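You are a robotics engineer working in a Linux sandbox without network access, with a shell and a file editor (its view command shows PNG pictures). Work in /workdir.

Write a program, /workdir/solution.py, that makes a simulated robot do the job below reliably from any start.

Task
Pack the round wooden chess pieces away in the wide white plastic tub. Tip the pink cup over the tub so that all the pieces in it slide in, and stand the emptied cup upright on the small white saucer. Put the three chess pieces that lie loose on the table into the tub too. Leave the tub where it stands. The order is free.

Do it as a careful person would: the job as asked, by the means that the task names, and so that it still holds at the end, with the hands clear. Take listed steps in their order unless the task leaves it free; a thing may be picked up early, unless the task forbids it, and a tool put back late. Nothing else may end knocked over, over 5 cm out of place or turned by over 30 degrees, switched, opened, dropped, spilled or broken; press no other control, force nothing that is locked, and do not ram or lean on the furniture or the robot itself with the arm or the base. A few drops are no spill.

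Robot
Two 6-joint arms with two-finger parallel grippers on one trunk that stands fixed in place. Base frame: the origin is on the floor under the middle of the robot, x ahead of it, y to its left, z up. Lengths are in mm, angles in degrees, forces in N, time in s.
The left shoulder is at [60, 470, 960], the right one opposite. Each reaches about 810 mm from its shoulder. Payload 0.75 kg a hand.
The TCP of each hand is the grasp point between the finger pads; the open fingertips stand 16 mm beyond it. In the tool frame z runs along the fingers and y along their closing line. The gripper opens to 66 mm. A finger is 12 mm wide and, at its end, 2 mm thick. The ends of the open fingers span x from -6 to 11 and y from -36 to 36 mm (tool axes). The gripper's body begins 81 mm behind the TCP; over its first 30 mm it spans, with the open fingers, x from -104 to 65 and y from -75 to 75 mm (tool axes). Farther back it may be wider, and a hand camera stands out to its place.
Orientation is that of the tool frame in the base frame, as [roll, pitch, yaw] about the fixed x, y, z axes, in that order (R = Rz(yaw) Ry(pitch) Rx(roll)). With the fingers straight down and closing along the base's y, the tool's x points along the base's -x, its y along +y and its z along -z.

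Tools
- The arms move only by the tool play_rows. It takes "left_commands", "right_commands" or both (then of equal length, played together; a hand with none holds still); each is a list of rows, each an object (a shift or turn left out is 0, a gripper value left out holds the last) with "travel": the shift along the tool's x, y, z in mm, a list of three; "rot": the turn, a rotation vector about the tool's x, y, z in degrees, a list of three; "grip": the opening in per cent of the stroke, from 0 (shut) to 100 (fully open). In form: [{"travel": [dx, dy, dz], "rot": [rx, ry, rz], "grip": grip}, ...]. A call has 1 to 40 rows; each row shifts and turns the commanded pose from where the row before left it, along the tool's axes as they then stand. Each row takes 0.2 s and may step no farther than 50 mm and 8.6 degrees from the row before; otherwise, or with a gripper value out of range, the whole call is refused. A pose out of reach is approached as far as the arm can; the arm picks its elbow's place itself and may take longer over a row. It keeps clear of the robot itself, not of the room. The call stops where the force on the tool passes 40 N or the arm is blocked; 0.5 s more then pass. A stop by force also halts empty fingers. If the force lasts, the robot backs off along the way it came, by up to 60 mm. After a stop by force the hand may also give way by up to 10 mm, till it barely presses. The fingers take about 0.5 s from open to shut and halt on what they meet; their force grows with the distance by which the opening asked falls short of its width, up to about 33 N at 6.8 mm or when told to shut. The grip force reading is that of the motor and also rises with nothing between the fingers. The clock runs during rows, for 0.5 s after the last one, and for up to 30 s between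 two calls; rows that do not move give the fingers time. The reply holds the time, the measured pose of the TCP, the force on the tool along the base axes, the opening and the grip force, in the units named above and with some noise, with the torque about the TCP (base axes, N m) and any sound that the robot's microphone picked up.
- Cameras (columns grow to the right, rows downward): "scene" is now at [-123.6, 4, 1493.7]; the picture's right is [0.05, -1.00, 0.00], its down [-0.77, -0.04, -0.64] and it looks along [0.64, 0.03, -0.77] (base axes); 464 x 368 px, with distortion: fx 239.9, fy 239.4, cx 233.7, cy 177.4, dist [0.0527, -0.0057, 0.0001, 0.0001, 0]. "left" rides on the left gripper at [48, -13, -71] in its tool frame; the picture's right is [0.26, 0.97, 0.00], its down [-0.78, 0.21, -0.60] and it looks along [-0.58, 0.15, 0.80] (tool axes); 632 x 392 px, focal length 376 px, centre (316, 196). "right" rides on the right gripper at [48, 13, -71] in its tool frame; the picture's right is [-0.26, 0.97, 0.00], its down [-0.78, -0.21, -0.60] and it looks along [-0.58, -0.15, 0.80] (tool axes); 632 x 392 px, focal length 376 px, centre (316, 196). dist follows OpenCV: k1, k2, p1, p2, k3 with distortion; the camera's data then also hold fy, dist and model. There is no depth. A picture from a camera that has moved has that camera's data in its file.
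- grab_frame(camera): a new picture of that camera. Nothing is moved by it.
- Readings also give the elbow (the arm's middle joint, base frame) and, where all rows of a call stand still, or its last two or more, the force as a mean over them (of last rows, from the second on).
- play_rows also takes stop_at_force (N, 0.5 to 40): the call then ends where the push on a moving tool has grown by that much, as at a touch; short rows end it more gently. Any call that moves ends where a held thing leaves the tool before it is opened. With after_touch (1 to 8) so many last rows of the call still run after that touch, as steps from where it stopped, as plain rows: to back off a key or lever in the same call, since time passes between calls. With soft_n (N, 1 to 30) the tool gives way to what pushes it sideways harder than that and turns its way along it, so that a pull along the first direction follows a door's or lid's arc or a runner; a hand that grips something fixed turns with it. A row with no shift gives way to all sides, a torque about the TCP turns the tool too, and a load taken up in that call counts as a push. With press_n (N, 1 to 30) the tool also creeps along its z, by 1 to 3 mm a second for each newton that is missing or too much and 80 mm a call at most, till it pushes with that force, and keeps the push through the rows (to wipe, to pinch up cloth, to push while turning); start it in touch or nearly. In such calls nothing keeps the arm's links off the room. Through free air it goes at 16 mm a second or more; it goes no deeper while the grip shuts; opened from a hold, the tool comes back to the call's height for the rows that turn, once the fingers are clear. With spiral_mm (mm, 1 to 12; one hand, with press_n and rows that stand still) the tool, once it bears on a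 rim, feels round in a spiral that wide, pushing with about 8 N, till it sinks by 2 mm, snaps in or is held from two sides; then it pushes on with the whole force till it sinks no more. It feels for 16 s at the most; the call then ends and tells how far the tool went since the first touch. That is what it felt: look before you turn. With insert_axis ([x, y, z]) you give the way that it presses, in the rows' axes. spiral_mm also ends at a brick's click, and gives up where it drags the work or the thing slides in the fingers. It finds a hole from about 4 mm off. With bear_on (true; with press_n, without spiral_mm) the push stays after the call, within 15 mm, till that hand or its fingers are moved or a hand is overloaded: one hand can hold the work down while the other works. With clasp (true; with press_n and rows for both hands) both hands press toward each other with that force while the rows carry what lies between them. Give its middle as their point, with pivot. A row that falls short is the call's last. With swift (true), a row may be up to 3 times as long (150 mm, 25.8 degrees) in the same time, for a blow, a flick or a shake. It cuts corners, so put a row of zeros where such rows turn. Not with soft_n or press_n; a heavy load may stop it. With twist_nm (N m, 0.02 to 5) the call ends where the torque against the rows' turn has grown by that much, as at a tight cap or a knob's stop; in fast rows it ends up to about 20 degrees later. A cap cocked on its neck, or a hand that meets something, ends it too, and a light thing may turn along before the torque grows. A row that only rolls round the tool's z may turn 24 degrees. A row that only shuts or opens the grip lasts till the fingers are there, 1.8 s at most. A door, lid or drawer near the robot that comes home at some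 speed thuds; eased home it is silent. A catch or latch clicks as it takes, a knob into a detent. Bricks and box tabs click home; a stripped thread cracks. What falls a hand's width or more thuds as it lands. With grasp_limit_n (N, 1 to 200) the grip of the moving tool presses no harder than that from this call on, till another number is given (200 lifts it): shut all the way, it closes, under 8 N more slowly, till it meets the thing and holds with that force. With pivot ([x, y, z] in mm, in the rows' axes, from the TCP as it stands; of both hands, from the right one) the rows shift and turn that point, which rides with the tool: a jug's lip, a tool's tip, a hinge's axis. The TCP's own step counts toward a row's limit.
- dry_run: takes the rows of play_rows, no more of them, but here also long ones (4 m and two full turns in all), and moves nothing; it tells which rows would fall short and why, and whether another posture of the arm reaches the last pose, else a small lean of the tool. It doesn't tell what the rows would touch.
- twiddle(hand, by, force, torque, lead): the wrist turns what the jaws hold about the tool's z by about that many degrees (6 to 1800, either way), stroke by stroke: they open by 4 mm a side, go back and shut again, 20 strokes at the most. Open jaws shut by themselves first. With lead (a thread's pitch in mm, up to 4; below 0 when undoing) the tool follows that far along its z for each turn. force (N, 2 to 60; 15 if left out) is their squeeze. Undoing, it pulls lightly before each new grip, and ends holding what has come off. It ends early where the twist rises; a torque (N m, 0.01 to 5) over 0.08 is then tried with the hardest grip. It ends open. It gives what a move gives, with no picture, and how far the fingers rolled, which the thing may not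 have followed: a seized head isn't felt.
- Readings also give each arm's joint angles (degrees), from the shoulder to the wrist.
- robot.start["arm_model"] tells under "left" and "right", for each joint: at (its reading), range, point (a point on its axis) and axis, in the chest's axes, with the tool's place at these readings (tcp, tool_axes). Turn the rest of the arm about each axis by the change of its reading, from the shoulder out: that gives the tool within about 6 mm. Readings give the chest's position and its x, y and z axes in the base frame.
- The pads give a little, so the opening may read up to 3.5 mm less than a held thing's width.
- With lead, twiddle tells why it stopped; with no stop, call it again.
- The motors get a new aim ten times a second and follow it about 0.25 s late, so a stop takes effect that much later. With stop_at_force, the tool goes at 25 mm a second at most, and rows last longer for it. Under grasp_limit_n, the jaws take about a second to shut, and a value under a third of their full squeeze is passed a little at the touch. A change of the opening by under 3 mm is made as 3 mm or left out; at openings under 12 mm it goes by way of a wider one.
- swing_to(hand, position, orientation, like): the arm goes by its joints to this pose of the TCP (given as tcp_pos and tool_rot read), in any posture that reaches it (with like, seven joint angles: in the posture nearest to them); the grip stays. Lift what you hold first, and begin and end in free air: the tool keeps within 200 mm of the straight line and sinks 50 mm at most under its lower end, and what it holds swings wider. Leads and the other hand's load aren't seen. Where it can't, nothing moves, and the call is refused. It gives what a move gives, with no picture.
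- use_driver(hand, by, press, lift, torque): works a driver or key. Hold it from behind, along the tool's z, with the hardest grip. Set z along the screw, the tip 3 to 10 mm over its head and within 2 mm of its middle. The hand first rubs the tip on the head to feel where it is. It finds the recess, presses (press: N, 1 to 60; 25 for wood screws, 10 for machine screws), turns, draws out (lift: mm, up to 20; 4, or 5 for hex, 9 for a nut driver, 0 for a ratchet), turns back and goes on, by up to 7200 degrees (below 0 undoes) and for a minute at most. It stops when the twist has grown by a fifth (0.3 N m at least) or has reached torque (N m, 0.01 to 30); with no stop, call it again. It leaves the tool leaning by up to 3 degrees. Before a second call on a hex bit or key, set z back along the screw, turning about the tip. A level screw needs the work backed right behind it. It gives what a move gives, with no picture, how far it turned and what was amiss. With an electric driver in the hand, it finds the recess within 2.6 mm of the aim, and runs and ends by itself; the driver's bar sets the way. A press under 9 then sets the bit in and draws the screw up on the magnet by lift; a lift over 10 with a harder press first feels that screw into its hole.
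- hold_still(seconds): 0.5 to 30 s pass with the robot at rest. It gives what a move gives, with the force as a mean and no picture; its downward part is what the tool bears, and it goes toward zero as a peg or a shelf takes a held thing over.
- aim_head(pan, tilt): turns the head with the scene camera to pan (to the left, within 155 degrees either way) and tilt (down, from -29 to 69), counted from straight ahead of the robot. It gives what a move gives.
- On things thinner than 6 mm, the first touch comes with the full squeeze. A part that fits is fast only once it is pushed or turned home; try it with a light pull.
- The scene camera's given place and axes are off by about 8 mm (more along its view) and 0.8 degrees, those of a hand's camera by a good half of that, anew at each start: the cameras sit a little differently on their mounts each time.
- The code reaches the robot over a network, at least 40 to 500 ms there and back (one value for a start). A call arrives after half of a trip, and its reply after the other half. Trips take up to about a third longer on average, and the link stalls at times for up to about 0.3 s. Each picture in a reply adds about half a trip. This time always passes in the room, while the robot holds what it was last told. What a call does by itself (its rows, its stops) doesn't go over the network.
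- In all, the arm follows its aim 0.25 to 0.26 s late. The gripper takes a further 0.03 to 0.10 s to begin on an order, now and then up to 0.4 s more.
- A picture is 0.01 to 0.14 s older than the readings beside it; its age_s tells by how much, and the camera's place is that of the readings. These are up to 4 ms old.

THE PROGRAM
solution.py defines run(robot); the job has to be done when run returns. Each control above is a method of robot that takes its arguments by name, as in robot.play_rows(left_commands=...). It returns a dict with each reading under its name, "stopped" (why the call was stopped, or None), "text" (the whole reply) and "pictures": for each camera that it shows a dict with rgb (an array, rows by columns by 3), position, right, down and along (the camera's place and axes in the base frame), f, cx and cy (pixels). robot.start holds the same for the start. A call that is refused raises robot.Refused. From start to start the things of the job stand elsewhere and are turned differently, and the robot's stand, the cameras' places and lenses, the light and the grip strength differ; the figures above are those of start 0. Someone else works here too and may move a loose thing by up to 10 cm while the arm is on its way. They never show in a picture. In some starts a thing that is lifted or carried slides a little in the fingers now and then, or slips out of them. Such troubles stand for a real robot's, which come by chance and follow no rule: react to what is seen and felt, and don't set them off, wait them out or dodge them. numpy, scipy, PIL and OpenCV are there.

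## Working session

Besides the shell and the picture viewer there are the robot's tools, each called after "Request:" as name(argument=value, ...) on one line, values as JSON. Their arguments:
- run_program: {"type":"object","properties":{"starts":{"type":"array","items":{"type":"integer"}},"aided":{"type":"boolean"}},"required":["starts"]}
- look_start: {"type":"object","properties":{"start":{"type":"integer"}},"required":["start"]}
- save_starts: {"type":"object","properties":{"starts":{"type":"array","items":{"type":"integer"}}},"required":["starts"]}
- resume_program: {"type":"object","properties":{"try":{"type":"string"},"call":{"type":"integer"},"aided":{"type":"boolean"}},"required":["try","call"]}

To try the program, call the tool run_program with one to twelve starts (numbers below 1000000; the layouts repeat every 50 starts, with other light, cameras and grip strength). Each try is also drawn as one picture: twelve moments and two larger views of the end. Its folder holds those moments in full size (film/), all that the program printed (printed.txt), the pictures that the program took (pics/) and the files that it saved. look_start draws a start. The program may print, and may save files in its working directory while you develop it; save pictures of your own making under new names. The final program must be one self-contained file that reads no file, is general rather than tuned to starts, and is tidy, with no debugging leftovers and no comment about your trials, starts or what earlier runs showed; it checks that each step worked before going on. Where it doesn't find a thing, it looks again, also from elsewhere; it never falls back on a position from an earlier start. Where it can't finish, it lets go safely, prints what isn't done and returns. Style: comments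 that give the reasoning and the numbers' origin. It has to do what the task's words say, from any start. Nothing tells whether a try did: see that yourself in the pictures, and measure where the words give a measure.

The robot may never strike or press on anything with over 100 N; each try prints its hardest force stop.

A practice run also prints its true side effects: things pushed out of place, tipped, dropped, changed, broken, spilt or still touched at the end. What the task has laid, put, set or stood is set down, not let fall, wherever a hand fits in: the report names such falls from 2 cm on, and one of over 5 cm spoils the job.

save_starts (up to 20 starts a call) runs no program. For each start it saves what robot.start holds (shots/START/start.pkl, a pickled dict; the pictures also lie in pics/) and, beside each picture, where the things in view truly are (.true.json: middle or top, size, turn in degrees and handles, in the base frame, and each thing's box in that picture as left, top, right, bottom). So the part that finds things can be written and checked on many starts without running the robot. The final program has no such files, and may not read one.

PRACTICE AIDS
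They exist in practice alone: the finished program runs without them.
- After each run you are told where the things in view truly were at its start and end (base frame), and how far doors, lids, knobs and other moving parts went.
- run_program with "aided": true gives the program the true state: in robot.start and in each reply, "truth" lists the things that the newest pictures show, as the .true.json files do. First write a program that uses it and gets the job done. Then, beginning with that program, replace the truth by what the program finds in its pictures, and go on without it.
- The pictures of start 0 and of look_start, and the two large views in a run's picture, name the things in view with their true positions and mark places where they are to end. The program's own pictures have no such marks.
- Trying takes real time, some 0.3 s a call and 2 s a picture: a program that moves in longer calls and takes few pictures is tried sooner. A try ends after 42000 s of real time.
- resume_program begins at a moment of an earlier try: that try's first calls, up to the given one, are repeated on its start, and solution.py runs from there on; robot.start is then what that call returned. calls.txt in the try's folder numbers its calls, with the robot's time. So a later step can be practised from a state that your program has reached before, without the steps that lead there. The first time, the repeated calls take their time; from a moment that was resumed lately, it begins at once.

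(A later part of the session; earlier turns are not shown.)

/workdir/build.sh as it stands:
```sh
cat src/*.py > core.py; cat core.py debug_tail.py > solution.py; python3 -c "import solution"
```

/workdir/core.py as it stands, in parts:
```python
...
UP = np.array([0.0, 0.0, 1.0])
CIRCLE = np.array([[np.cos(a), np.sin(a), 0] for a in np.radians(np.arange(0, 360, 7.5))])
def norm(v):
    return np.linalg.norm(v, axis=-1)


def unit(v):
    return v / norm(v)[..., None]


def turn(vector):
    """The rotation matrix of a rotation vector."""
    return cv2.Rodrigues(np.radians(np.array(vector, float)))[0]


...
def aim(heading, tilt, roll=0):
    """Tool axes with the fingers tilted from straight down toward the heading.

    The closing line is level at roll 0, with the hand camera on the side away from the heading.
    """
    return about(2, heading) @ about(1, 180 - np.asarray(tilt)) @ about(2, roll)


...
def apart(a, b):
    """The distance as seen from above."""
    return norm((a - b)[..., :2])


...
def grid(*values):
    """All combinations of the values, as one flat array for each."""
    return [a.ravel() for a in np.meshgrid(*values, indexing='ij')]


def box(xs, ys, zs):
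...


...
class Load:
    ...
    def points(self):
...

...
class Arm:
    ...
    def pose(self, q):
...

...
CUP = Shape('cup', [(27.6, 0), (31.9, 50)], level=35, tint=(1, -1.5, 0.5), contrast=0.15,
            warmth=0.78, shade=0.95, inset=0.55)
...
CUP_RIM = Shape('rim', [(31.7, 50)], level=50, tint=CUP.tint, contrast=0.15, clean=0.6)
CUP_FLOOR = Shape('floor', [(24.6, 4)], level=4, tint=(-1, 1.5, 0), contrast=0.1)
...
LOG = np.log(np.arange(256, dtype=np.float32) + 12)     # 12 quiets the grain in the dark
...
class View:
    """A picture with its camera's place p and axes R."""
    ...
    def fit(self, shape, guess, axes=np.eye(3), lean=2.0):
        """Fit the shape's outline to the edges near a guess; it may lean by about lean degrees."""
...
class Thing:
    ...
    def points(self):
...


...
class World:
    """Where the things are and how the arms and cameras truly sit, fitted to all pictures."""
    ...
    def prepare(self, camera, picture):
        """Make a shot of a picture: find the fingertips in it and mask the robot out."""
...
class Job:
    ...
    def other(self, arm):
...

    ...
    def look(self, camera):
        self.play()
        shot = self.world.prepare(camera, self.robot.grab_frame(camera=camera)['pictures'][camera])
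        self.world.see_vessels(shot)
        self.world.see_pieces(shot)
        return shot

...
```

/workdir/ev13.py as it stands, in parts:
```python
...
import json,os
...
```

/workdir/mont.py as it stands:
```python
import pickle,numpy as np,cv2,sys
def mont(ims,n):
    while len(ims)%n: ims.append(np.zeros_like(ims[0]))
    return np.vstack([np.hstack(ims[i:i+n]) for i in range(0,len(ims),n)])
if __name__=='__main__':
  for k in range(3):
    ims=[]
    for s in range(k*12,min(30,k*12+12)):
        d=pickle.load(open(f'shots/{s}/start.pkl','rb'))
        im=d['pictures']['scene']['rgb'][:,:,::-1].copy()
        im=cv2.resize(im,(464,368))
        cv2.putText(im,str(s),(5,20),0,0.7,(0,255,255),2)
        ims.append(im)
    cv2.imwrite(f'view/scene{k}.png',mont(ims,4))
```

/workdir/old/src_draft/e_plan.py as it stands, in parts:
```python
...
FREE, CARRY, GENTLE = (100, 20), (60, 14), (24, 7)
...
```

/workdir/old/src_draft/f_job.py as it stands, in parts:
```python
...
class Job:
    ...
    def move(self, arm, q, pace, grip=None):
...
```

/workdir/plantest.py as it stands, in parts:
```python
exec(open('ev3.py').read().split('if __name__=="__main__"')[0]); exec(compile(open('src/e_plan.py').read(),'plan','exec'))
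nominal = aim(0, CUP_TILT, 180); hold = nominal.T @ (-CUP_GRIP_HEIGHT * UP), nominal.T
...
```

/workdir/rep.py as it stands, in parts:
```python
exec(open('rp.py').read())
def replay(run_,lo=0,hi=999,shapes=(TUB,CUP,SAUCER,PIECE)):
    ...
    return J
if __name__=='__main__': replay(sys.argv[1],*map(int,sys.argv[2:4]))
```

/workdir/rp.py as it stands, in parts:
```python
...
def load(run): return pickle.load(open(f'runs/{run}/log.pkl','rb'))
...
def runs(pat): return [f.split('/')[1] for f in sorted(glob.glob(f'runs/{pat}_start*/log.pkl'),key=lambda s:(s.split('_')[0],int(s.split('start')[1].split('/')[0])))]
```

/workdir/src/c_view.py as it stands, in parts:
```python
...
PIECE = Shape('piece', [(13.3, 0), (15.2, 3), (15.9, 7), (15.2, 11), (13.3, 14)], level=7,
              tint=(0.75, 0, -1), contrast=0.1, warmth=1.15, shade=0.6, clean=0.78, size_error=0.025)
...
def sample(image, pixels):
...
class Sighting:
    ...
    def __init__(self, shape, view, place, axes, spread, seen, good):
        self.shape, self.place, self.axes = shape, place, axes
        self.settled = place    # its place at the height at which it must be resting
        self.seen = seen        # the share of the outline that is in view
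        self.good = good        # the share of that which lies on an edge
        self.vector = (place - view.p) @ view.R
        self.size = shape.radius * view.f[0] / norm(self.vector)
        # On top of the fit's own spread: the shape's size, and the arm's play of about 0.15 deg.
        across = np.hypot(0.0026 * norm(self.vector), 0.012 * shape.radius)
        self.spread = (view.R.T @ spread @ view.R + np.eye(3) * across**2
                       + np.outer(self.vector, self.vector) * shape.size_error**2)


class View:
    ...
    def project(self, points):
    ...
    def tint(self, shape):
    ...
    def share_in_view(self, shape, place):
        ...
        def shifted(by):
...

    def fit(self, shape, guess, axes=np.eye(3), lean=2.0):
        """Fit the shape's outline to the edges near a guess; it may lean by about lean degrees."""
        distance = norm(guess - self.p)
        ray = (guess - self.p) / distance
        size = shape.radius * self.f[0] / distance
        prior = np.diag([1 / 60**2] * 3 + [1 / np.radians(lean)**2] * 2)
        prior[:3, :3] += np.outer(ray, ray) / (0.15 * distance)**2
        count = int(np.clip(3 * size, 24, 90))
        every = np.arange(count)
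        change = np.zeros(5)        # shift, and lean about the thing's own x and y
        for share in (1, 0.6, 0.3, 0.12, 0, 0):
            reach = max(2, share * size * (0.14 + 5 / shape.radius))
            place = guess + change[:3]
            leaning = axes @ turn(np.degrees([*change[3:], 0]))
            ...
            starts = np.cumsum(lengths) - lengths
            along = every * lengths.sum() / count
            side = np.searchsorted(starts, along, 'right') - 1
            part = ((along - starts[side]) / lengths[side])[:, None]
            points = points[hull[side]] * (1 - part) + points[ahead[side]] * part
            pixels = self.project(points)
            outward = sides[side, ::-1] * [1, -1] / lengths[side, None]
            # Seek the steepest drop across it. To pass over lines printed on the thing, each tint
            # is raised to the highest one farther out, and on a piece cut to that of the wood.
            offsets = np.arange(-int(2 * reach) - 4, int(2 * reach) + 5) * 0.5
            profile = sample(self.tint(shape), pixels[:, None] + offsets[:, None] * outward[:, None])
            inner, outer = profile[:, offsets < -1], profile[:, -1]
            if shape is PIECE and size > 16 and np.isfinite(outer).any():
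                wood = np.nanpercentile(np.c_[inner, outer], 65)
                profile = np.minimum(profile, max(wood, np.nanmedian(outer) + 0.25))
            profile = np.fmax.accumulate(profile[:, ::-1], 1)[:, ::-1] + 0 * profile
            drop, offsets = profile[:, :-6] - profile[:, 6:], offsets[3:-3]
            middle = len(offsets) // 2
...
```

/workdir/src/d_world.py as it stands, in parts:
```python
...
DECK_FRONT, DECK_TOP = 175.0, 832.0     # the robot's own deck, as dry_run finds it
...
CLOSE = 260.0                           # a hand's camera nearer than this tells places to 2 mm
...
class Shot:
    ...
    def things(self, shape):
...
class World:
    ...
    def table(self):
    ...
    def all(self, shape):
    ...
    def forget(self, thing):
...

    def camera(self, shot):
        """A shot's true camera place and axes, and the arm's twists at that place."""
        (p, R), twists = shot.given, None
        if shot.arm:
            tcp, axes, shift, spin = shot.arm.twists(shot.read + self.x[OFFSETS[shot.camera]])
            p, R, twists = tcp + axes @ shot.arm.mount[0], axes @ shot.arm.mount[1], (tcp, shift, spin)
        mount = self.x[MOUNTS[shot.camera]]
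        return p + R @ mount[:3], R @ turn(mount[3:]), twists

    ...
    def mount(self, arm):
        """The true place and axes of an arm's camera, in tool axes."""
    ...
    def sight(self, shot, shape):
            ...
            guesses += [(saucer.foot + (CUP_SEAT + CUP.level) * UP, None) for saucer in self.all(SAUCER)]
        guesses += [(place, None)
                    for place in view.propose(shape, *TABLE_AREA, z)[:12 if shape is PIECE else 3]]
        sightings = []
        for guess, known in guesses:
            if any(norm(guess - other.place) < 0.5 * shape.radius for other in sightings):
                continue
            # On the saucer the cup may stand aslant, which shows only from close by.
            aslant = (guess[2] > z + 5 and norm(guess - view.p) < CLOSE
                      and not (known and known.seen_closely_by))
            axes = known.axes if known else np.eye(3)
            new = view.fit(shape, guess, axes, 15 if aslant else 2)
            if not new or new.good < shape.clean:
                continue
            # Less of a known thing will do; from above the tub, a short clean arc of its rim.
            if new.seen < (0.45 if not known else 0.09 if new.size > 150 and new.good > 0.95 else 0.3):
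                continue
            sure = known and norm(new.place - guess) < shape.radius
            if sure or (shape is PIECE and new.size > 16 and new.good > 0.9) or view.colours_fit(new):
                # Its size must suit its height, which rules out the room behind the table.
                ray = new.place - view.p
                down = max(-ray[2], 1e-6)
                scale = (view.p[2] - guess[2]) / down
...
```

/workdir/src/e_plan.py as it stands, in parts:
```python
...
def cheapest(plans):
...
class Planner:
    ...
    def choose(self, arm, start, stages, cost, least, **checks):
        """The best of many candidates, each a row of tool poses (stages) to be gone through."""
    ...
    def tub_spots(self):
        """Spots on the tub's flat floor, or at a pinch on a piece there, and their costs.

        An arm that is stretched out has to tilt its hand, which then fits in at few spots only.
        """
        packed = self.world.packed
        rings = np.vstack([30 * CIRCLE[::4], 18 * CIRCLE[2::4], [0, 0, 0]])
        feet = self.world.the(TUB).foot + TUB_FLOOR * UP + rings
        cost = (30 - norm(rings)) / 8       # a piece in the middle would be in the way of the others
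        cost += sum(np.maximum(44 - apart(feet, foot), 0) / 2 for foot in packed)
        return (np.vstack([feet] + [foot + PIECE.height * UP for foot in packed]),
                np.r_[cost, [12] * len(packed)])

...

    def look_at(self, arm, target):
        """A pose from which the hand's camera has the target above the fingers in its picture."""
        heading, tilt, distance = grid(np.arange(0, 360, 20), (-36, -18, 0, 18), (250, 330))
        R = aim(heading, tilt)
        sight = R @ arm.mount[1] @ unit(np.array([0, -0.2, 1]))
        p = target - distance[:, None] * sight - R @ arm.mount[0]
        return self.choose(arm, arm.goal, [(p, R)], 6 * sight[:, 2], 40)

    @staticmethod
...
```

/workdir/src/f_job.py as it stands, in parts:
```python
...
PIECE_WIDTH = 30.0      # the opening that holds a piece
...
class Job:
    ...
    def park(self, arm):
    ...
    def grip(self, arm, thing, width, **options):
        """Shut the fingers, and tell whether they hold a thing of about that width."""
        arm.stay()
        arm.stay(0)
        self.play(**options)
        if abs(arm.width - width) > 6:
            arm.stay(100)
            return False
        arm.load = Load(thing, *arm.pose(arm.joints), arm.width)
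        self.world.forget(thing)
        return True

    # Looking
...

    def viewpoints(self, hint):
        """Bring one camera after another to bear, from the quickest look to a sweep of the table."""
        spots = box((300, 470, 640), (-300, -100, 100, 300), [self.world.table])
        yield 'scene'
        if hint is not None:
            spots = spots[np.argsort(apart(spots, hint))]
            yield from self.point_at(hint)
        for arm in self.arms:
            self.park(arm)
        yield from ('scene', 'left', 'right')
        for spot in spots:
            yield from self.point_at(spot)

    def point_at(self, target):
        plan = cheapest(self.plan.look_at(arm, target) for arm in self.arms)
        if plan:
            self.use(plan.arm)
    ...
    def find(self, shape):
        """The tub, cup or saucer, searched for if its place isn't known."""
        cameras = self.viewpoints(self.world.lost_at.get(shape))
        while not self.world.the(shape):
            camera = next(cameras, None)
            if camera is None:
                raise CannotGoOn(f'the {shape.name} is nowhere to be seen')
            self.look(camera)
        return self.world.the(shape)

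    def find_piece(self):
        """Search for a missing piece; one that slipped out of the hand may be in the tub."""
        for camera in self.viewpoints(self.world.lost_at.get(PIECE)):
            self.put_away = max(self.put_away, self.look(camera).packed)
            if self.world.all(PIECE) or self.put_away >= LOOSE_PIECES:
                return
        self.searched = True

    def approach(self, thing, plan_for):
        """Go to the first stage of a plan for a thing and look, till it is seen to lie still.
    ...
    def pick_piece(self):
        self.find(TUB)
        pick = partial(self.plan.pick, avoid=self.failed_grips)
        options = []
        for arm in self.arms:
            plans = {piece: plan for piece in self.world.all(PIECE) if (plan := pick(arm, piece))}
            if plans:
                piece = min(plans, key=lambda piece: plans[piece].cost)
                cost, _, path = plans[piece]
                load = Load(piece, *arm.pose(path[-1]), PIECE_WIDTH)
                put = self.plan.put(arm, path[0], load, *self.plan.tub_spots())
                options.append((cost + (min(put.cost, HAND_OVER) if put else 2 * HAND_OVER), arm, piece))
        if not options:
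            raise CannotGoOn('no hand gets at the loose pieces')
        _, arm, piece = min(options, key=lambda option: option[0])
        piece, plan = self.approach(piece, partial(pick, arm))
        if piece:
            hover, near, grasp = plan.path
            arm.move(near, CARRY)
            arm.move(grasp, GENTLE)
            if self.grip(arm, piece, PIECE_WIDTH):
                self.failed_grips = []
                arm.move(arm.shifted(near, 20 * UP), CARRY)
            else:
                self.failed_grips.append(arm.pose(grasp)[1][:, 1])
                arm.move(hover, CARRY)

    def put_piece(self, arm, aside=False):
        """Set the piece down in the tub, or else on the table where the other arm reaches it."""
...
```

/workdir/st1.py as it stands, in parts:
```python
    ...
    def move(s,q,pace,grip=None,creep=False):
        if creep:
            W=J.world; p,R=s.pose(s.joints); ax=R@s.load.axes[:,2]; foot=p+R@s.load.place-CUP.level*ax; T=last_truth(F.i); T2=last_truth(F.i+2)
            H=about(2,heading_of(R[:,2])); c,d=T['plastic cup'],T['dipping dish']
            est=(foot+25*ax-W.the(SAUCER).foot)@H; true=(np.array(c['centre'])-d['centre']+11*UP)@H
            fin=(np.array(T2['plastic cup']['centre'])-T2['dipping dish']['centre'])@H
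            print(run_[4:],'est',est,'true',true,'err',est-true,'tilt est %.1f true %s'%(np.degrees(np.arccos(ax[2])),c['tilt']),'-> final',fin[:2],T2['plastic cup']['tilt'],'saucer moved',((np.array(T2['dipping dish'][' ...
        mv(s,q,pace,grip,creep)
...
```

```bash
cd /workdir && cp core.py core_new.py && cat > ev14.py <<'EOF'
# stood cup: tilt estimates
exec(open('rep.py').read().split("if __name__")[0].replace("exec(open('rp.py').read())","exec(open('rp.py').read().replace('core.py','core_013.py'))"))
import io,contextlib
D=[]
prep=World.prepare
for run_ in runs('012')+runs('013'):
    L=load(run_); idx=[0,0,0]+[i for i,(n,_,_) in enumerate(L) if n=='grab_frame']
    def myprep(W,cam,pic):
        sh=prep(W,cam,pic); sh.hid=sh.view.hidden.copy(); return sh
    World.prepare=myprep
    with contextlib.redirect_stdout(io.StringIO()): J=replay(run_)
    W=J.world
    for i,sh in zip(idx,W.shots):
        for t,vec,_ in sh.sightings:
            if t.shape is CUP and t.height>40 and norm(vec)<260:
                T={t['name']:t for t in L[i][2]['truth']}; v=sh.view
                D.append((run_,i,sh.camera,v.rgb,v.p,v.R,v.f,v.centre,v.k1,v.k2,sh.hid,t.place,t.axes,T['plastic cup']))
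pickle.dump(D,open('stood.pkl','wb')); print(len(D))
EOF
python3 ev14.py; cat > ev15.py <<'EOF'
exec(open('rp.py').read())
D=pickle.load(open('stood.pkl','rb'))
def mk(d):
    v=View.__new__(View); v.rgb,v.p,v.R,v.f,v.centre,v.k1,v.k2,v.hidden=d[3:11]; v.log=cv2.LUT(v.rgb,LOG); v.tints={}; return v
tl=lambda a:np.degrees(np.arccos(min(1,a[2])))
for d in D:
    v=mk(d); place,axes,T=d[11:]
    axis=axes[:,2]
    rim=v.fit(CUP_RIM,place+15*axis,axes)
    floor=v.fit(CUP_FLOOR,place-31*axis,axes)
    s='%s:%d true %s old %.1f'%(d[0],d[1],T.get('tilt'),tl(axis))
    if rim and floor: 
        a=unit(rim.place-floor.place); s+=' rim %.2f/%.2f floor %.2f/%.2f len %.0f new %.1f'%(rim.seen,rim.good,floor.seen,floor.good,norm(rim.place-floor.place),tl(a))
    if floor:
        a=unit(place-floor.place); s+=' mid-floor %.1f len %.0f'%(tl(a),norm(place-floor.place))
    print(s)
EOF
python3 ev15.py
```

```text
16
012_start25:33 true 0 old 1.2 rim 1.00/0.77 floor 1.00/0.47 len 34 new 15.8 mid-floor 35.3 len 16
013_start2:76 true 9 old 10.1 rim 1.00/0.91 floor 1.00/0.44 len 30 new 41.1 mid-floor 54.1 len 18
013_start2:78 true 9 old 10.1 rim 0.92/0.94 floor 1.00/0.42 len 32 new 23.6 mid-floor 31.1 len 19
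013_start2:85 true 0 old 0.0 rim 1.00/0.97 floor 1.00/0.43 len 31 new 16.9 mid-floor 22.7 len 17
013_start3:37 true 1 old 0.9 rim 1.00/0.93 floor 1.00/0.72 len 42 new 5.3 mid-floor 4.1 len 28
013_start4:61 true 6 old 7.0 rim 1.00/0.91 floor 1.00/0.47 len 33 new 16.3 mid-floor 27.8 len 18
013_start7:55 true 2 old 1.6 rim 1.00/0.82 floor 1.00/0.54 len 34 new 14.3 mid-floor 18.8 len 20
013_start8:35 true 1 old 0.9 rim 1.00/1.00 floor 1.00/0.60 len 36 new 7.8 mid-floor 21.0 len 19
013_start9:37 true 0 old 9.9 rim 1.00/0.87 floor 1.00/0.57 len 30 new 16.5 mid-floor 40.4 len 16
013_start9:39 true 0 old 9.9 rim 1.00/0.86 floor 1.00/0.44 len 29 new 10.8 mid-floor 44.3 len 13
013_start9:47 true 1 old 0.0 rim 0.81/0.99 floor 1.00/0.63 len 36 new 6.7 mid-floor 19.0 len 19
013_start10:50 true 0 old 0.9 rim 1.00/1.00 floor 1.00/0.68 len 33 new 10.8 mid-floor 21.2 len 19
013_start11:34 true 3 old 2.2 rim 1.00/0.93 floor 1.00/0.69 len 44 new 1.6 mid-floor 3.3 len 26
013_start14:38 true 0 old 0.0 rim 1.00/0.90 floor 1.00/0.69 len 43 new 2.0 mid-floor 7.0 len 26
013_start15:37 true 0 old 1.1 rim 1.00/0.93 floor 1.00/0.67 len 34 new 13.0 mid-floor 17.7 len 20
013_start17:35 true 1 old 0.0 rim 1.00/0.91 floor 1.00/0.50 len 33 new 14.3 mid-floor 21.4 len 20
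```

```bash
cd /workdir && cat > ev16.py <<'EOF'
exec(open('ev15.py').read().split('for d in D')[0])
from mont import mont
ims=[]
for d in D:
    v=mk(d); place,axes,T=d[11:]; c=np.array(T['centre'])+[0,0,10]
    s='%s:%d true %s'%(d[0],d[1],T.get('tilt'))
    for g in (place,c,c+[4,4,0]):
      for lean in (15,2):
        r=v.fit(CUP,g,np.eye(3),lean); s+=' | %.1f %.2f'%(tl(r.axes[:,2]),r.good)
    print(s)
    if 'start9' in d[0]:
        im=v.rgb[:,:,::-1].copy(); t=np.nan_to_num(v.tint(CUP)); b=cv2.cvtColor(np.uint8(np.clip(t*250+60,0,255)),cv2.COLOR_GRAY2BGR)
        r=v.fit(CUP,c,np.eye(3),15); cv2.polylines(b,[cv2.convexHull(v.project(CUP.points@r.axes.T+r.place).astype(np.int32))],True,(0,255,0),1)
        ims.append(np.vstack([im[:250,150:450],b[:250,150:450]]))
cv2.imwrite('view/m.png',cv2.resize(np.hstack(ims),None,fx=1.4,fy=1.4))
EOF
python3 ev16.py
```

```text
012_start25:33 true 0 | 1.2 0.94 | 0.3 0.97 | 1.0 0.93 | 0.7 0.96 | 1.4 0.96 | 0.8 0.96
013_start2:76 true 9 | 10.3 0.99 | 6.6 0.97 | 10.1 0.99 | 6.6 0.97 | 10.2 0.99 | 6.6 0.96
013_start2:78 true 9 | 10.5 0.93 | 8.0 0.96 | 10.5 0.93 | 8.0 0.96 | 10.5 0.93 | 7.9 0.98
013_start2:85 true 0 | 0.6 0.98 | 0.5 0.98 | 0.6 0.98 | 0.5 0.98 | 0.8 0.99 | 0.5 0.98
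013_start3:37 true 1 | 0.9 0.98 | 0.9 0.98 | 1.0 0.98 | 0.9 0.98 | 1.0 0.98 | 0.9 0.98
013_start4:61 true 6 | 7.0 0.98 | 5.9 0.97 | 7.0 0.98 | 5.9 0.97 | 6.9 0.98 | 6.0 0.97
013_start7:55 true 2 | 1.6 0.98 | 1.4 0.99 | 1.6 0.98 | 1.4 0.99 | 1.6 0.98 | 1.4 0.99
013_start8:35 true 1 | 0.9 0.99 | 0.8 0.99 | 0.9 0.99 | 0.8 0.99 | 0.9 0.99 | 0.8 0.98
013_start9:37 true 0 | 9.9 0.90 | 2.9 0.87 | 10.0 0.89 | 3.3 0.92 | 19.8 0.51 | 3.4 0.92
013_start9:39 true 0 | 7.0 0.84 | 3.6 0.99 | 7.7 0.99 | 3.3 0.99 | 5.3 0.86 | 2.9 0.99
013_start9:47 true 1 | 3.9 0.96 | 3.6 0.97 | 4.3 0.97 | 3.6 0.97 | 4.2 0.97 | 3.4 0.99
013_start10:50 true 0 | 0.9 0.99 | 0.8 0.99 | 0.9 0.99 | 0.8 0.99 | 0.9 0.99 | 0.8 0.99
013_start11:34 true 3 | 2.2 0.99 | 1.8 0.99 | 2.6 0.98 | 2.2 0.99 | 2.5 0.98 | 1.8 0.99
013_start14:38 true 0 | 1.1 0.82 | 0.6 0.81 | 1.1 0.82 | 0.5 0.81 | 1.3 0.82 | 0.6 0.81
013_start15:37 true 0 | 2.9 0.79 | 1.2 0.72 | 3.2 0.78 | 3.0 0.90 | 1.3 0.96 | 0.9 0.94
013_start17:35 true 1 | 3.2 0.90 | 2.7 0.93 | 3.1 0.90 | 2.8 0.93 | 3.1 0.90 | 2.7 0.92
```

View /workdir/view/m.png

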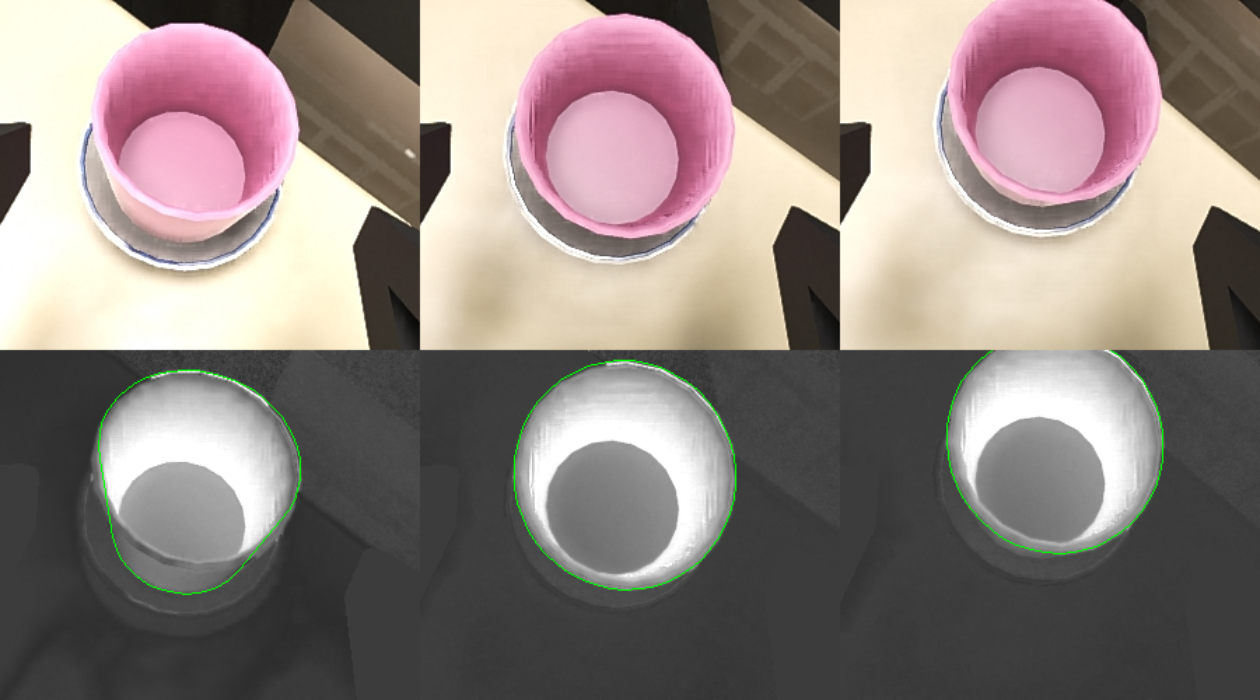

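```bash
cd /workdir && cat > ev17.py <<'EOF'
exec(open('ev15.py').read().split('for d in D')[0])
for d in D:
    v=mk(d); place,axes,T=d[11:]; c=np.array(T['centre'])+[0,0,10]
    if 'start9' not in d[0] and T.get('tilt')<3: continue
    s='%s:%d true %s'%(d[0],d[1],T.get('tilt'))
    for lean in (2.5,3,4,6):
      s+=' ||'
      for g in (place,c,c+[4,4,0]):
        r=v.fit(CUP,g,np.eye(3),lean); s+=' %.1f/%.2f'%(tl(r.axes[:,2]),r.good)
    print(s)
# a strong lean, made by starting from tilted axes
for d in D[4:9]:
    v=mk(d); place,axes,T=d[11:]; s=''
    for w in ([15,0,0],[-15,0,0],[0,15,0],[0,-15,0]):
      s+=' ||'
      for lean in (3,15):
        r=v.fit(CUP,place,turn(w),lean); s+=' %.1f/%.2f'%(tl(turn(w).T@r.axes[:,2]),r.good)
    print(d[0],s)
EOF
python3 ev17.py
```

```text
013_start2:76 true 9 || 7.6/0.98 8.0/0.97 7.6/0.99 || 8.4/1.00 8.4/1.00 8.4/1.00 || 8.9/0.99 8.9/0.99 9.2/0.99 || 9.6/1.00 9.6/1.00 9.6/1.00
013_start2:78 true 9 || 8.6/0.98 8.6/0.96 8.6/0.98 || 9.2/0.92 9.2/0.92 9.2/0.93 || 9.8/0.95 9.8/0.96 9.8/0.95 || 10.2/0.96 10.2/0.96 10.1/0.95
013_start4:61 true 6 || 6.3/0.96 6.3/0.94 6.3/0.94 || 6.5/0.98 6.5/0.98 6.5/0.98 || 6.7/0.98 6.8/0.98 6.7/0.98 || 6.9/0.98 6.9/0.98 6.8/0.98
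013_start9:37 true 0 || 3.9/0.91 3.9/0.91 1.5/0.97 || 4.9/0.91 4.9/0.92 2.4/0.92 || 7.3/0.90 8.5/0.89 3.7/0.88 || 8.7/0.88 9.6/0.89 18.1/0.50
013_start9:39 true 0 || 4.3/0.99 4.1/0.99 2.5/0.94 || 4.6/0.99 4.7/0.99 3.4/0.84 || 5.8/0.96 5.6/0.99 3.9/0.83 || 6.3/0.86 6.5/0.99 4.7/0.83
013_start9:47 true 1 || 3.8/0.99 2.7/0.99 3.7/0.97 || 3.5/0.97 3.1/0.99 3.0/0.99 || 3.8/0.99 3.5/0.99 3.5/0.99 || 3.8/0.97 3.9/0.97 3.9/0.97
013_start11:34 true 3 || 1.9/0.99 0.8/0.98 2.3/0.99 || 2.0/0.99 2.4/0.98 2.4/0.98 || 2.1/0.99 2.5/0.98 2.4/0.98 || 2.1/0.99 2.5/0.98 2.5/0.98
013_start3  || 14.6/0.94 15.7/0.98 || 13.4/0.97 14.3/0.98 || 15.0/1.00 16.1/1.00 || 13.4/0.93 14.3/0.98
013_start4  || 7.7/0.97 8.5/0.98 || 4.6/0.67 11.9/0.69 || 2.0/0.62 9.9/0.73 || 16.2/0.92 17.9/0.99
013_start7  || 15.2/0.96 16.4/0.98 || 12.6/0.97 13.5/0.98 || 15.0/1.00 15.6/0.98 || 13.7/0.96 14.4/0.98
013_start8  || 13.1/0.97 14.2/0.99 || 14.6/0.98 15.7/1.00 || 13.8/1.00 14.5/1.00 || 14.5/0.97 15.5/0.99
013_start9  || 12.9/0.89 14.5/0.91 || 10.0/0.76 20.3/0.89 || 15.1/0.96 24.6/0.92 || 6.5/0.88 7.1/0.90
```

```bash
cd /workdir && python3 - <<'EOF'
def sub(p,old,new):
    s=open(p).read(); assert s.count(old)==1,(p,old,s.count(old)); open(p,'w').write(s.replace(old,new))
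c='src/c_view.py'
sub(c,'''    def fit(self, shape, guess, axes=np.eye(3), lean=2.0):
        """Fit the shape's outline to the edges near a guess; it may lean by about lean degrees."""''',
'''    def fit(self, shape, guess, axes=np.eye(3)):
        """Fit the shape's outline to the edges near a guess; it leans only if they clearly do."""''')
sub(c,"[1 / np.radians(lean)**2] * 2","[1 / np.radians(2.5)**2] * 2")
sub(c,'''            # is raised to the highest one farther out, and on a piece cut to that of the wood.
''','''            # is raised to the highest one farther out. On a piece it is also cut to that of the
            # wood, unless glare has paled the top.
''')
sub(c,'''        self.spread = (view.R.T @ spread @ view.R + np.eye(3) * across**2
                       + np.outer(self.vector, self.vector) * shape.size_error**2)''',
'''        along = self.vector * shape.size_error * (1 + 4 * (1 - good))   # shadows fray an outline
        self.spread = view.R.T @ spread @ view.R + np.eye(3) * across**2 + np.outer(along, along)''')
d='src/d_world.py'
sub(d,'''            aslant = (guess[2] > z + 5 and norm(guess - view.p) < CLOSE
                      and not (known and known.seen_closely_by))
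            axes = known.axes if known else np.eye(3)
            new = view.fit(shape, guess, axes, 15 if aslant else 2)
            if not new or new.good < shape.clean:
                continue
''','''            close = norm(guess - view.p) < CLOSE
            aslant = close and guess[2] > z + 5
            axes = known.axes if known and not aslant else np.eye(3)
            new = view.fit(shape, guess, axes)
            if not new or new.good < (min(shape.clean, 0.65) if known and close else shape.clean):
                continue
''')
sub(d,'''    def camera(self, shot):''','''    def unseen(self, since):
        """The spots in reach at which no shot from that one on would have shown a piece.

        The first lies in the largest such patch; those near the other pieces count for more.
        """
        spots = box(np.arange(DECK_FRONT + 45, 750, 30), np.arange(-450, 451, 30), [self.table])
        wanted = np.min([apart(spots, arm.shoulder) for arm in self.arms.values()], 0) < 720
        for thing in self.things:
            wanted &= apart(spots, thing.place) > thing.shape.radius
        for view in (shot.view for shot in self.shots[since:]):
            rims = view.project(spots[:, None] + PIECE.radius * CIRCLE[::12] + PIECE.level * UP)
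            wanted &= np.isnan(sample(view.tint(PIECE), rims)).any(1)
        spots = spots[wanted]
        pieces = {piece for shot in self.shots for piece in shot.things(PIECE)}
        middle = np.mean([piece.place for piece in pieces] + [[300, 0, 0]], 0)
        worth = np.exp(-(apart(spots[:, None], spots) / 80)**2 - (apart(spots, middle) / 300)**2)
        return spots[np.argsort(-worth.sum(1))]

    def camera(self, shot):''')
e='src/e_plan.py'
sub(e,'''    def look_at(self, arm, target):
        """A pose from which the hand's camera has the target above the fingers in its picture."""
        heading, tilt, distance = grid(np.arange(0, 360, 20), (-36, -18, 0, 18), (250, 330))
        R = aim(heading, tilt)
        sight = R @ arm.mount[1] @ unit(np.array([0, -0.2, 1]))
        p = target - distance[:, None] * sight - R @ arm.mount[0]
        return self.choose(arm, arm.goal, [(p, R)], 6 * sight[:, 2], 40)
''','''    def look_at(self, arm, spots):
        """A pose from which the hand's camera sees the first spot and many of the others."""
        heading, tilt, distance = grid(np.arange(0, 360, 20), (-36, -18, 0, 18), (250, 330))
        R = aim(heading, tilt)
        sight = R @ arm.mount[1] @ unit(np.array([0, -0.1, 1]))
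        eye = spots[0] - distance[:, None] * sight
        # The picture is clear between the open fingers and in a band above them.
        right, down, along = np.moveaxis((spots - eye[:, None]) @ R @ arm.mount[1], -1, 0)
        shown = np.abs(right) < np.where(down < -0.33 * along, 0.8, 0.27) * along
        shown &= np.abs(down) < 0.48 * along
        weights = np.exp(-(apart(spots, spots[0]) / 200)**2)
        cost = 6 * sight[:, 2] - 20 * shown @ weights / weights.sum()
        return self.choose(arm, arm.goal, [(eye - R @ arm.mount[0], R)], cost, 40)
''')
sub(e,"np.r_[cost, [12] * len(packed)])","np.r_[cost, [22] * len(packed)])")
f='src/f_job.py'
sub(f,'''        self.world.forget(thing)
        return True
''','''        self.world.things.remove(thing)
        return True
''')
sub(f,'''    def viewpoints(self, hint):
        """Bring one camera after another to bear, from the quickest look to a sweep of the table."""
        spots = box((300, 470, 640), (-300, -100, 100, 300), [self.world.table])
        yield 'scene'
        if hint is not None:
            spots = spots[np.argsort(apart(spots, hint))]
            yield from self.point_at(hint)
        for arm in self.arms:
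            self.park(arm)
        yield from ('scene', 'left', 'right')
        for spot in spots:
            yield from self.point_at(spot)

    def point_at(self, target):
        plan = cheapest(self.plan.look_at(arm, target) for arm in self.arms)
''','''    def viewpoints(self, shape):
        """Bring one camera after another to bear, the likeliest places for the shape first."""
        hint = self.world.lost_at.pop(shape, None)
        yield 'scene'
        if hint is not None:
            yield from self.point_at(hint + np.vstack([0 * UP, 50 * CIRCLE[::8], 100 * CIRCLE[::4]]))
        elif shape is PIECE:        # one that was never seen lies where no picture has reached
            yield from self.sweep(0, 3)
        for arm in self.arms:
            self.park(arm)
        since = len(self.world.shots)
        yield from ('scene', 'left', 'right')
        yield from self.sweep(since, 4)
        yield from self.sweep(len(self.world.shots), 12)    # all of it, from closer by

    def sweep(self, since, looks):
        """Point the hands at the parts of the table that no shot from that one on has shown."""
        tried = []
        for _ in range(looks):
            spots = [spot for spot in self.world.unseen(since)
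                     if all(apart(spot, other) > 70 for other in tried)]
            if spots:
                tried.append(spots[0])
                yield from self.point_at(np.array(spots))

    def point_at(self, spots):
        plan = cheapest(self.plan.look_at(arm, spots) for arm in self.arms)
''')
sub(f,"cameras = self.viewpoints(self.world.lost_at.get(shape))","cameras = self.viewpoints(shape)")
sub(f,"for camera in self.viewpoints(self.world.lost_at.get(PIECE)):","for camera in self.viewpoints(PIECE):")
sub(f,'''        piece, plan = self.approach(piece, partial(pick, arm))
        if piece:
            hover, near, grasp = plan.path
            arm.move(near, CARRY)
            arm.move(grasp, GENTLE)
            if self.grip(arm, piece, PIECE_WIDTH):
                self.failed_grips = []
                arm.move(arm.shifted(near, 20 * UP), CARRY)
            else:
                self.failed_grips.append(arm.pose(grasp)[1][:, 1])
                arm.move(hover, CARRY)
''','''        piece, plan = self.approach(piece, partial(pick, arm))
        # Should this attempt fail, the next one sees and grips the piece from another side.
        self.failed_grips.append(arm.pose(arm.goal)[1][:, 1])
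        if piece:
            hover, near, grasp = plan.path
            arm.move(near, CARRY)
            arm.move(grasp, GENTLE)
            if self.grip(arm, piece, PIECE_WIDTH):
                self.failed_grips = []
                arm.move(arm.shifted(near, 20 * UP), CARRY)
            else:
                arm.move(hover, CARRY)
''')
EOF
sh build.sh; cat kin.py | head -50
```

```text
exec(open('rp.py').read())
import json,time
def layout(s):
    T={}
    for f in glob.glob(f'shots/{s}/pics/*.true.json'):
        d=json.load(open(f))
        for t in (d if isinstance(d,list) else d.get('things')): T[t['name']]=np.array(t['centre'])
    cup=T['plastic cup']
    return [(TUB,T['coconut basin']),(CUP,cup),(SAUCER,T['dipping dish'])]+[(PIECE,c) for n,c in T.items() if 'chess' in n and apart(c,cup)>25]
class R0: pass
class FShot:
    packed=0
    def __init__(s,W): s.W=W
    def things(s,shape): return s.W.all(shape)
class KJob(Job):
    def __init__(s,st,T):
        r=R0(); r.start=st; Job.__init__(s,r); W=s.world; W.things=[]; W.x[TABLE]=0
        for sh,c in T: Thing(W,sh,np.r_[c[:2],W.table+sh.level])
        s.t=0; s.note=[]; s.calls=0; s.looks=0; s.hands=999; s.tilt=0; s.minq5=99
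        W.see_hold=lambda shot:s.tipped
    def play(s,**o):
        s.give_way()
        if not any(a.queue for a in s.arms): return
        n=max(len(a.queue) for a in s.arms); s.t+=0.2*n+0.9; s.calls+=1
        mids=[]
        for a in s.arms:
            Q=np.array([a.joints]+[r.joints for r in a.queue]); p,R=a.pose(Q); mids.append((p-100*R[...,2]).take(np.arange(n+1),0,mode='clip'))
            rd=Q-a.offset
            if (rd<a.limits[0]).any() or (rd>a.limits[1]).any() or not np.isfinite(rd).all(): s.note.append('LIMIT')
            s.minq5=min(s.minq5,rd[:,4].min())
            if a.load and a.load.shape is CUP and not s.tipped: s.tilt=max(s.tilt,np.degrees(np.arccos(np.clip((R@a.load.axes[:,2])[:,2].min(),-1,1))))
            if a.load and a.load.shape is CUP and s.tipped and not getattr(s,'pp',0):
                s.pp=1; i=(R@a.load.axes[:,2])[:,2].argmin(); tub=s.world.the(TUB); s.note.append('pour h%d past%d'%(p[i,2]-s.world.table,apart(p[i],tub.foot)))
            for r in a.queue:
                if r.grip==0: a.width=58 if s.mode=='cup' else 30
                elif r.grip is not None:
                    a.width=r.grip*.66
                    if a.load:
                        pp,RR=a.pose(r.joints)
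                        if a.load.shape is CUP: Thing(s.world,CUP,pp+RR@a.load.place-3*UP)
                        s.note.append('%s:%s%s t%d'%(a.name[0],a.load.shape.name[0],'' if a.load.shape is CUP or apart(pp,s.world.the(TUB).foot)<60 else '(aside %d,%d)'%tuple(pp[:2]),np.degrees(np.arccos(min(1,-RR[2,2])))+.5)); a.load=None
            if a.queue:
                rows=a.take_rows(len(a.queue)); a.read=Q[-1]-a.offset
                for r in rows:
                    if norm(r['travel'])>149 or norm(r['rot'])>25.7: s.note.append('ROWLONG')
        s.hands=min(s.hands,norm(mids[0]-mids[1]).min())
    def grip(s,arm,thing,width,**o):
        s.mode=thing.shape.name; s.t+=0.5; return Job.grip(s,arm,thing,width,**o)
    def look(s,cam):
        s.play(); s.t+=0.6; s.looks+=1
```

```bash
cd /workdir && cat > ev18.py <<'EOF'
exec(open('ev13.py').read().split('sight=World.sight')[0])
import time
for k,st,T in S:
    r=R(); r.start=st; J=Job(r); W=J.world
    P=[np.array(t['centre']) for t in T if 'chess' in t['name'] and t['centre'][2]<739 and not any('cup' in u['name'] and apart(np.array(u['centre']),np.array(t['centre']))<30 for u in T)]
    miss=[p for p in P if not any(apart(t.place,p)<25 for t in W.all(PIECE))]
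    if not miss: continue
    s='%d missing %s'%(k,miss[0]); t0=time.time()
    for cam in J.sweep(0,3):
        a=W.arms[cam]; n=len(a.queue); a.read=a.goal-a.offset; a.queue=[]; o=J.other(a); o.read=o.goal-o.offset; o.queue=[]
        p,Rt=a.pose(a.read); pic=dict(st['pictures'][cam]); Rc=Rt@a.mount[1]; pic.update(position=p+Rt@a.mount[0],right=Rc[:,0],down=Rc[:,1],along=Rc[:,2])
        sh=W.prepare(cam,pic); sv=sh.view.share_in_view(PIECE,miss[0])
        s+=' | %s rows%d tcp%s see %.1f'%(cam[0],n,p.astype(int),sv)
    print(s,'%.2fs'%(time.time()-t0))
EOF
python3 ev18.py; python3 kin.py | tail -32 | cut -c1-170
```

```text
4 missing [247.  55. 737.] | r rows4 tcp[ 292 -132  966] see 0.0 | r rows8 tcp[200 -15 944] see 1.0 | r rows4 tcp[ 244 -317  969] see 0.0 0.03s
7 missing [ 243. -201.  737.] | r rows4 tcp[254 -96 965] see 1.0 | r rows8 tcp[201 -78 942] see 0.0 | r rows6 tcp[ 610 -268  893] see 0.0 0.03s
10 missing [ 236. -198.  737.] | r rows4 tcp[ 199 -168  942] see 0.3 | r rows3 tcp[ 196 -245  967] see 1.0 | r rows3 tcp[ 435 -227  895] see 0.0 0.03s
13 missing [246.  -3. 737.] | r rows5 tcp[ 169 -197  942] see 1.0 | r rows2 tcp[ 171 -322  967] see 0.7 | r rows5 tcp[ 580 -287  897] see 0.0 0.04s
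15 missing [241. -31. 737.] | l rows2 tcp[235 118 967] see 1.0 | l rows5 tcp[168 -42 943] see 1.0 | r rows3 tcp[ 517 -258  894] see 0.0 0.03s
16 missing [253. -55. 737.] | r rows4 tcp[ 288 -104  964] see 1.0 | r rows8 tcp[200  12 943] see 0.0 | r rows4 tcp[ 258 -320  969] see 0.0 0.03s
17 missing [222.   3. 737.] | r rows3 tcp[165 -82 943] see 1.0 | r rows7 tcp[ 256 -183  970] see 0.0 | r rows5 tcp[ 609 -136  974] see 0.0 0.03s
19 missing [237. -41. 737.] | r rows4 tcp[254 -33 971] see 1.0 | r rows8 tcp[197 -19 942] see 0.4 | r rows4 tcp[ 529 -169  942] see 0.0 0.03s
21 missing [253.  38. 737.] | r rows4 tcp[ 253 -125  969] see 0.0 | r rows3 tcp[276  24 971] see 1.0 | l rows4 tcp[228 197 967] see 0.0 0.03s
28 missing [251. -42. 737.] | r rows5 tcp[ 197 -138  941] see 1.0 | r rows3 tcp[ 194 -214  967] see 0.4 | r rows5 tcp[ 546 -286  895] see 0.0 0.03s
0 t57 cpu0.8 c20 l14 hands244 tilt0 q5 38 r:p t12 r:p t18 r:p t18 pour h97 past50 l:c t46 
1 t60 cpu0.7 c20 l14 hands271 tilt2 q5 11 r:p t24 r:p t24 r:p t42 pour h111 past49 l:c t46 
2 t57 cpu0.8 c20 l14 hands263 tilt0 q5 32 l:p t6 l:p t18 l:p t36 pour h97 past50 l:c t46 
3 t59 cpu0.7 c20 l14 hands227 tilt1 q5 27 r:p t24 l:p t18 r:p t30 pour h97 past50 l:c t46 
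4 t58 cpu0.7 c20 l14 hands292 tilt1 q5 27 l:p t18 l:p t24 r:p t30 pour h97 past50 l:c t46 
5 t58 cpu0.7 c20 l14 hands294 tilt1 q5 24 r:p t24 r:p t24 r:p t36 pour h140 past15 l:c t46 
6 t66 cpu0.9 c23 l15 hands239 tilt1 q5 29 l:p t12 l:p t24 r:p(aside 339,-38) t0 l:p t30 pour h97 past50 l:c t46 
7 t59 cpu0.7 c20 l14 hands252 tilt1 q5 31 r:p t12 r:p t18 r:p t18 pour h98 past50 l:c t46 
8 t60 cpu0.7 c20 l14 hands221 tilt1 q5 28 l:p t18 r:p t24 r:p t24 pour h98 past49 l:c t46 
9 t66 cpu0.8 c22 l14 hands269 tilt1 q5 35 l:p t24 l:p t24 r:p(aside 335,1) t0 l:p t36 pour h112 past50 l:c t46 
10 t58 cpu0.7 c19 l13 hands316 tilt0 q5 23 l:p t6 r:p t24 r:p t42 pour h98 past49 l:c t46 
11 t58 cpu0.8 c20 l14 hands235 tilt1 q5 26 r:p t30 r:p t30 r:p t30 pour h139 past50 l:c t46 
12 t60 cpu0.7 c20 l14 hands238 tilt0 q5 22 l:p t12 l:p t18 l:p t24 pour h98 past50 r:c t46 
13 t60 cpu0.7 c20 l14 hands223 tilt1 q5 23 r:p t18 r:p t30 r:p t24 pour h140 past50 l:c t46 
14 t64 cpu0.9 c22 l14 hands244 tilt0 q5 34 l:p t6 l:p t24 r:p(aside 377,-39) t0 l:p t18 pour h97 past50 l:c t46 
15 t57 cpu0.7 c19 l13 hands282 tilt0 q5 32 l:p t6 l:p t18 r:p t24 pour h97 past49 l:c t46 
16 t58 cpu0.7 c20 l14 hands300 tilt1 q5 28 r:p t24 r:p t24 r:p t36 pour h126 past32 l:c t46 
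17 t58 cpu0.8 c19 l13 hands242 tilt1 q5 29 r:p t18 r:p t24 l:p t30 pour h98 past49 l:c t46 
18 t58 cpu0.7 c20 l14 hands273 tilt2 q5 21 r:p t12 r:p t18 r:p t24 pour h125 past50 l:c t46 
19 t57 cpu0.7 c20 l14 hands253 tilt1 q5 27 l:p t24 l:p t24 r:p t36 pour h98 past50 l:c t46 
20 t57 cpu0.8 c20 l14 hands264 tilt1 q5 27 r:p t6 r:p t18 r:p t6 pour h97 past50 l:c t46 
21 t57 cpu0.7 c19 l13 hands338 tilt0 q5 29 l:p t18 l:p t24 r:p t36 pour h98 past50 l:c t46 
22 t66 cpu0.9 c23 l15 hands235 tilt0 q5 30 l:p t12 l:p t36 r:p(aside 335,-1) t0 l:p t24 pour h97 past50 l:c t46 
23 t64 cpu0.9 c22 l14 hands175 tilt1 q5 31 l:p t24 l:p t36 r:p(aside 337,-37) t0 l:p t24 pour h98 past50 l:c t46 
24 t60 cpu0.6 c20 l14 hands385 tilt1 q5 26 r:p t18 r:p t24 r:p t36 pour h139 past15 l:c t46 
25 t58 cpu0.7 c20 l14 hands263 tilt1 q5 26 r:p t30 r:p t30 r:p t30 pour h140 past32 l:c t46 
26 t71 cpu0.8 c24 l16 hands337 tilt1 q5 23 r:p t24 r:p t30 r:p t36 l:c t36 pour h112 past50 r:c t46 
27 t61 cpu0.6 c20 l14 hands288 tilt2 q5 18 l:p t24 r:p t24 r:p t24 pour h112 past49 l:c t46 
28 t59 cpu0.7 c19 l13 hands267 tilt1 q5 34 l:p t18 r:p t18 l:p t30 pour h98 past50 l:c t46 
29 t57 cpu0.7 c20 l14 hands314 tilt0 q5 31 l:p t12 l:p t24 r:p t36 pour h98 past50 l:c t46 
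```

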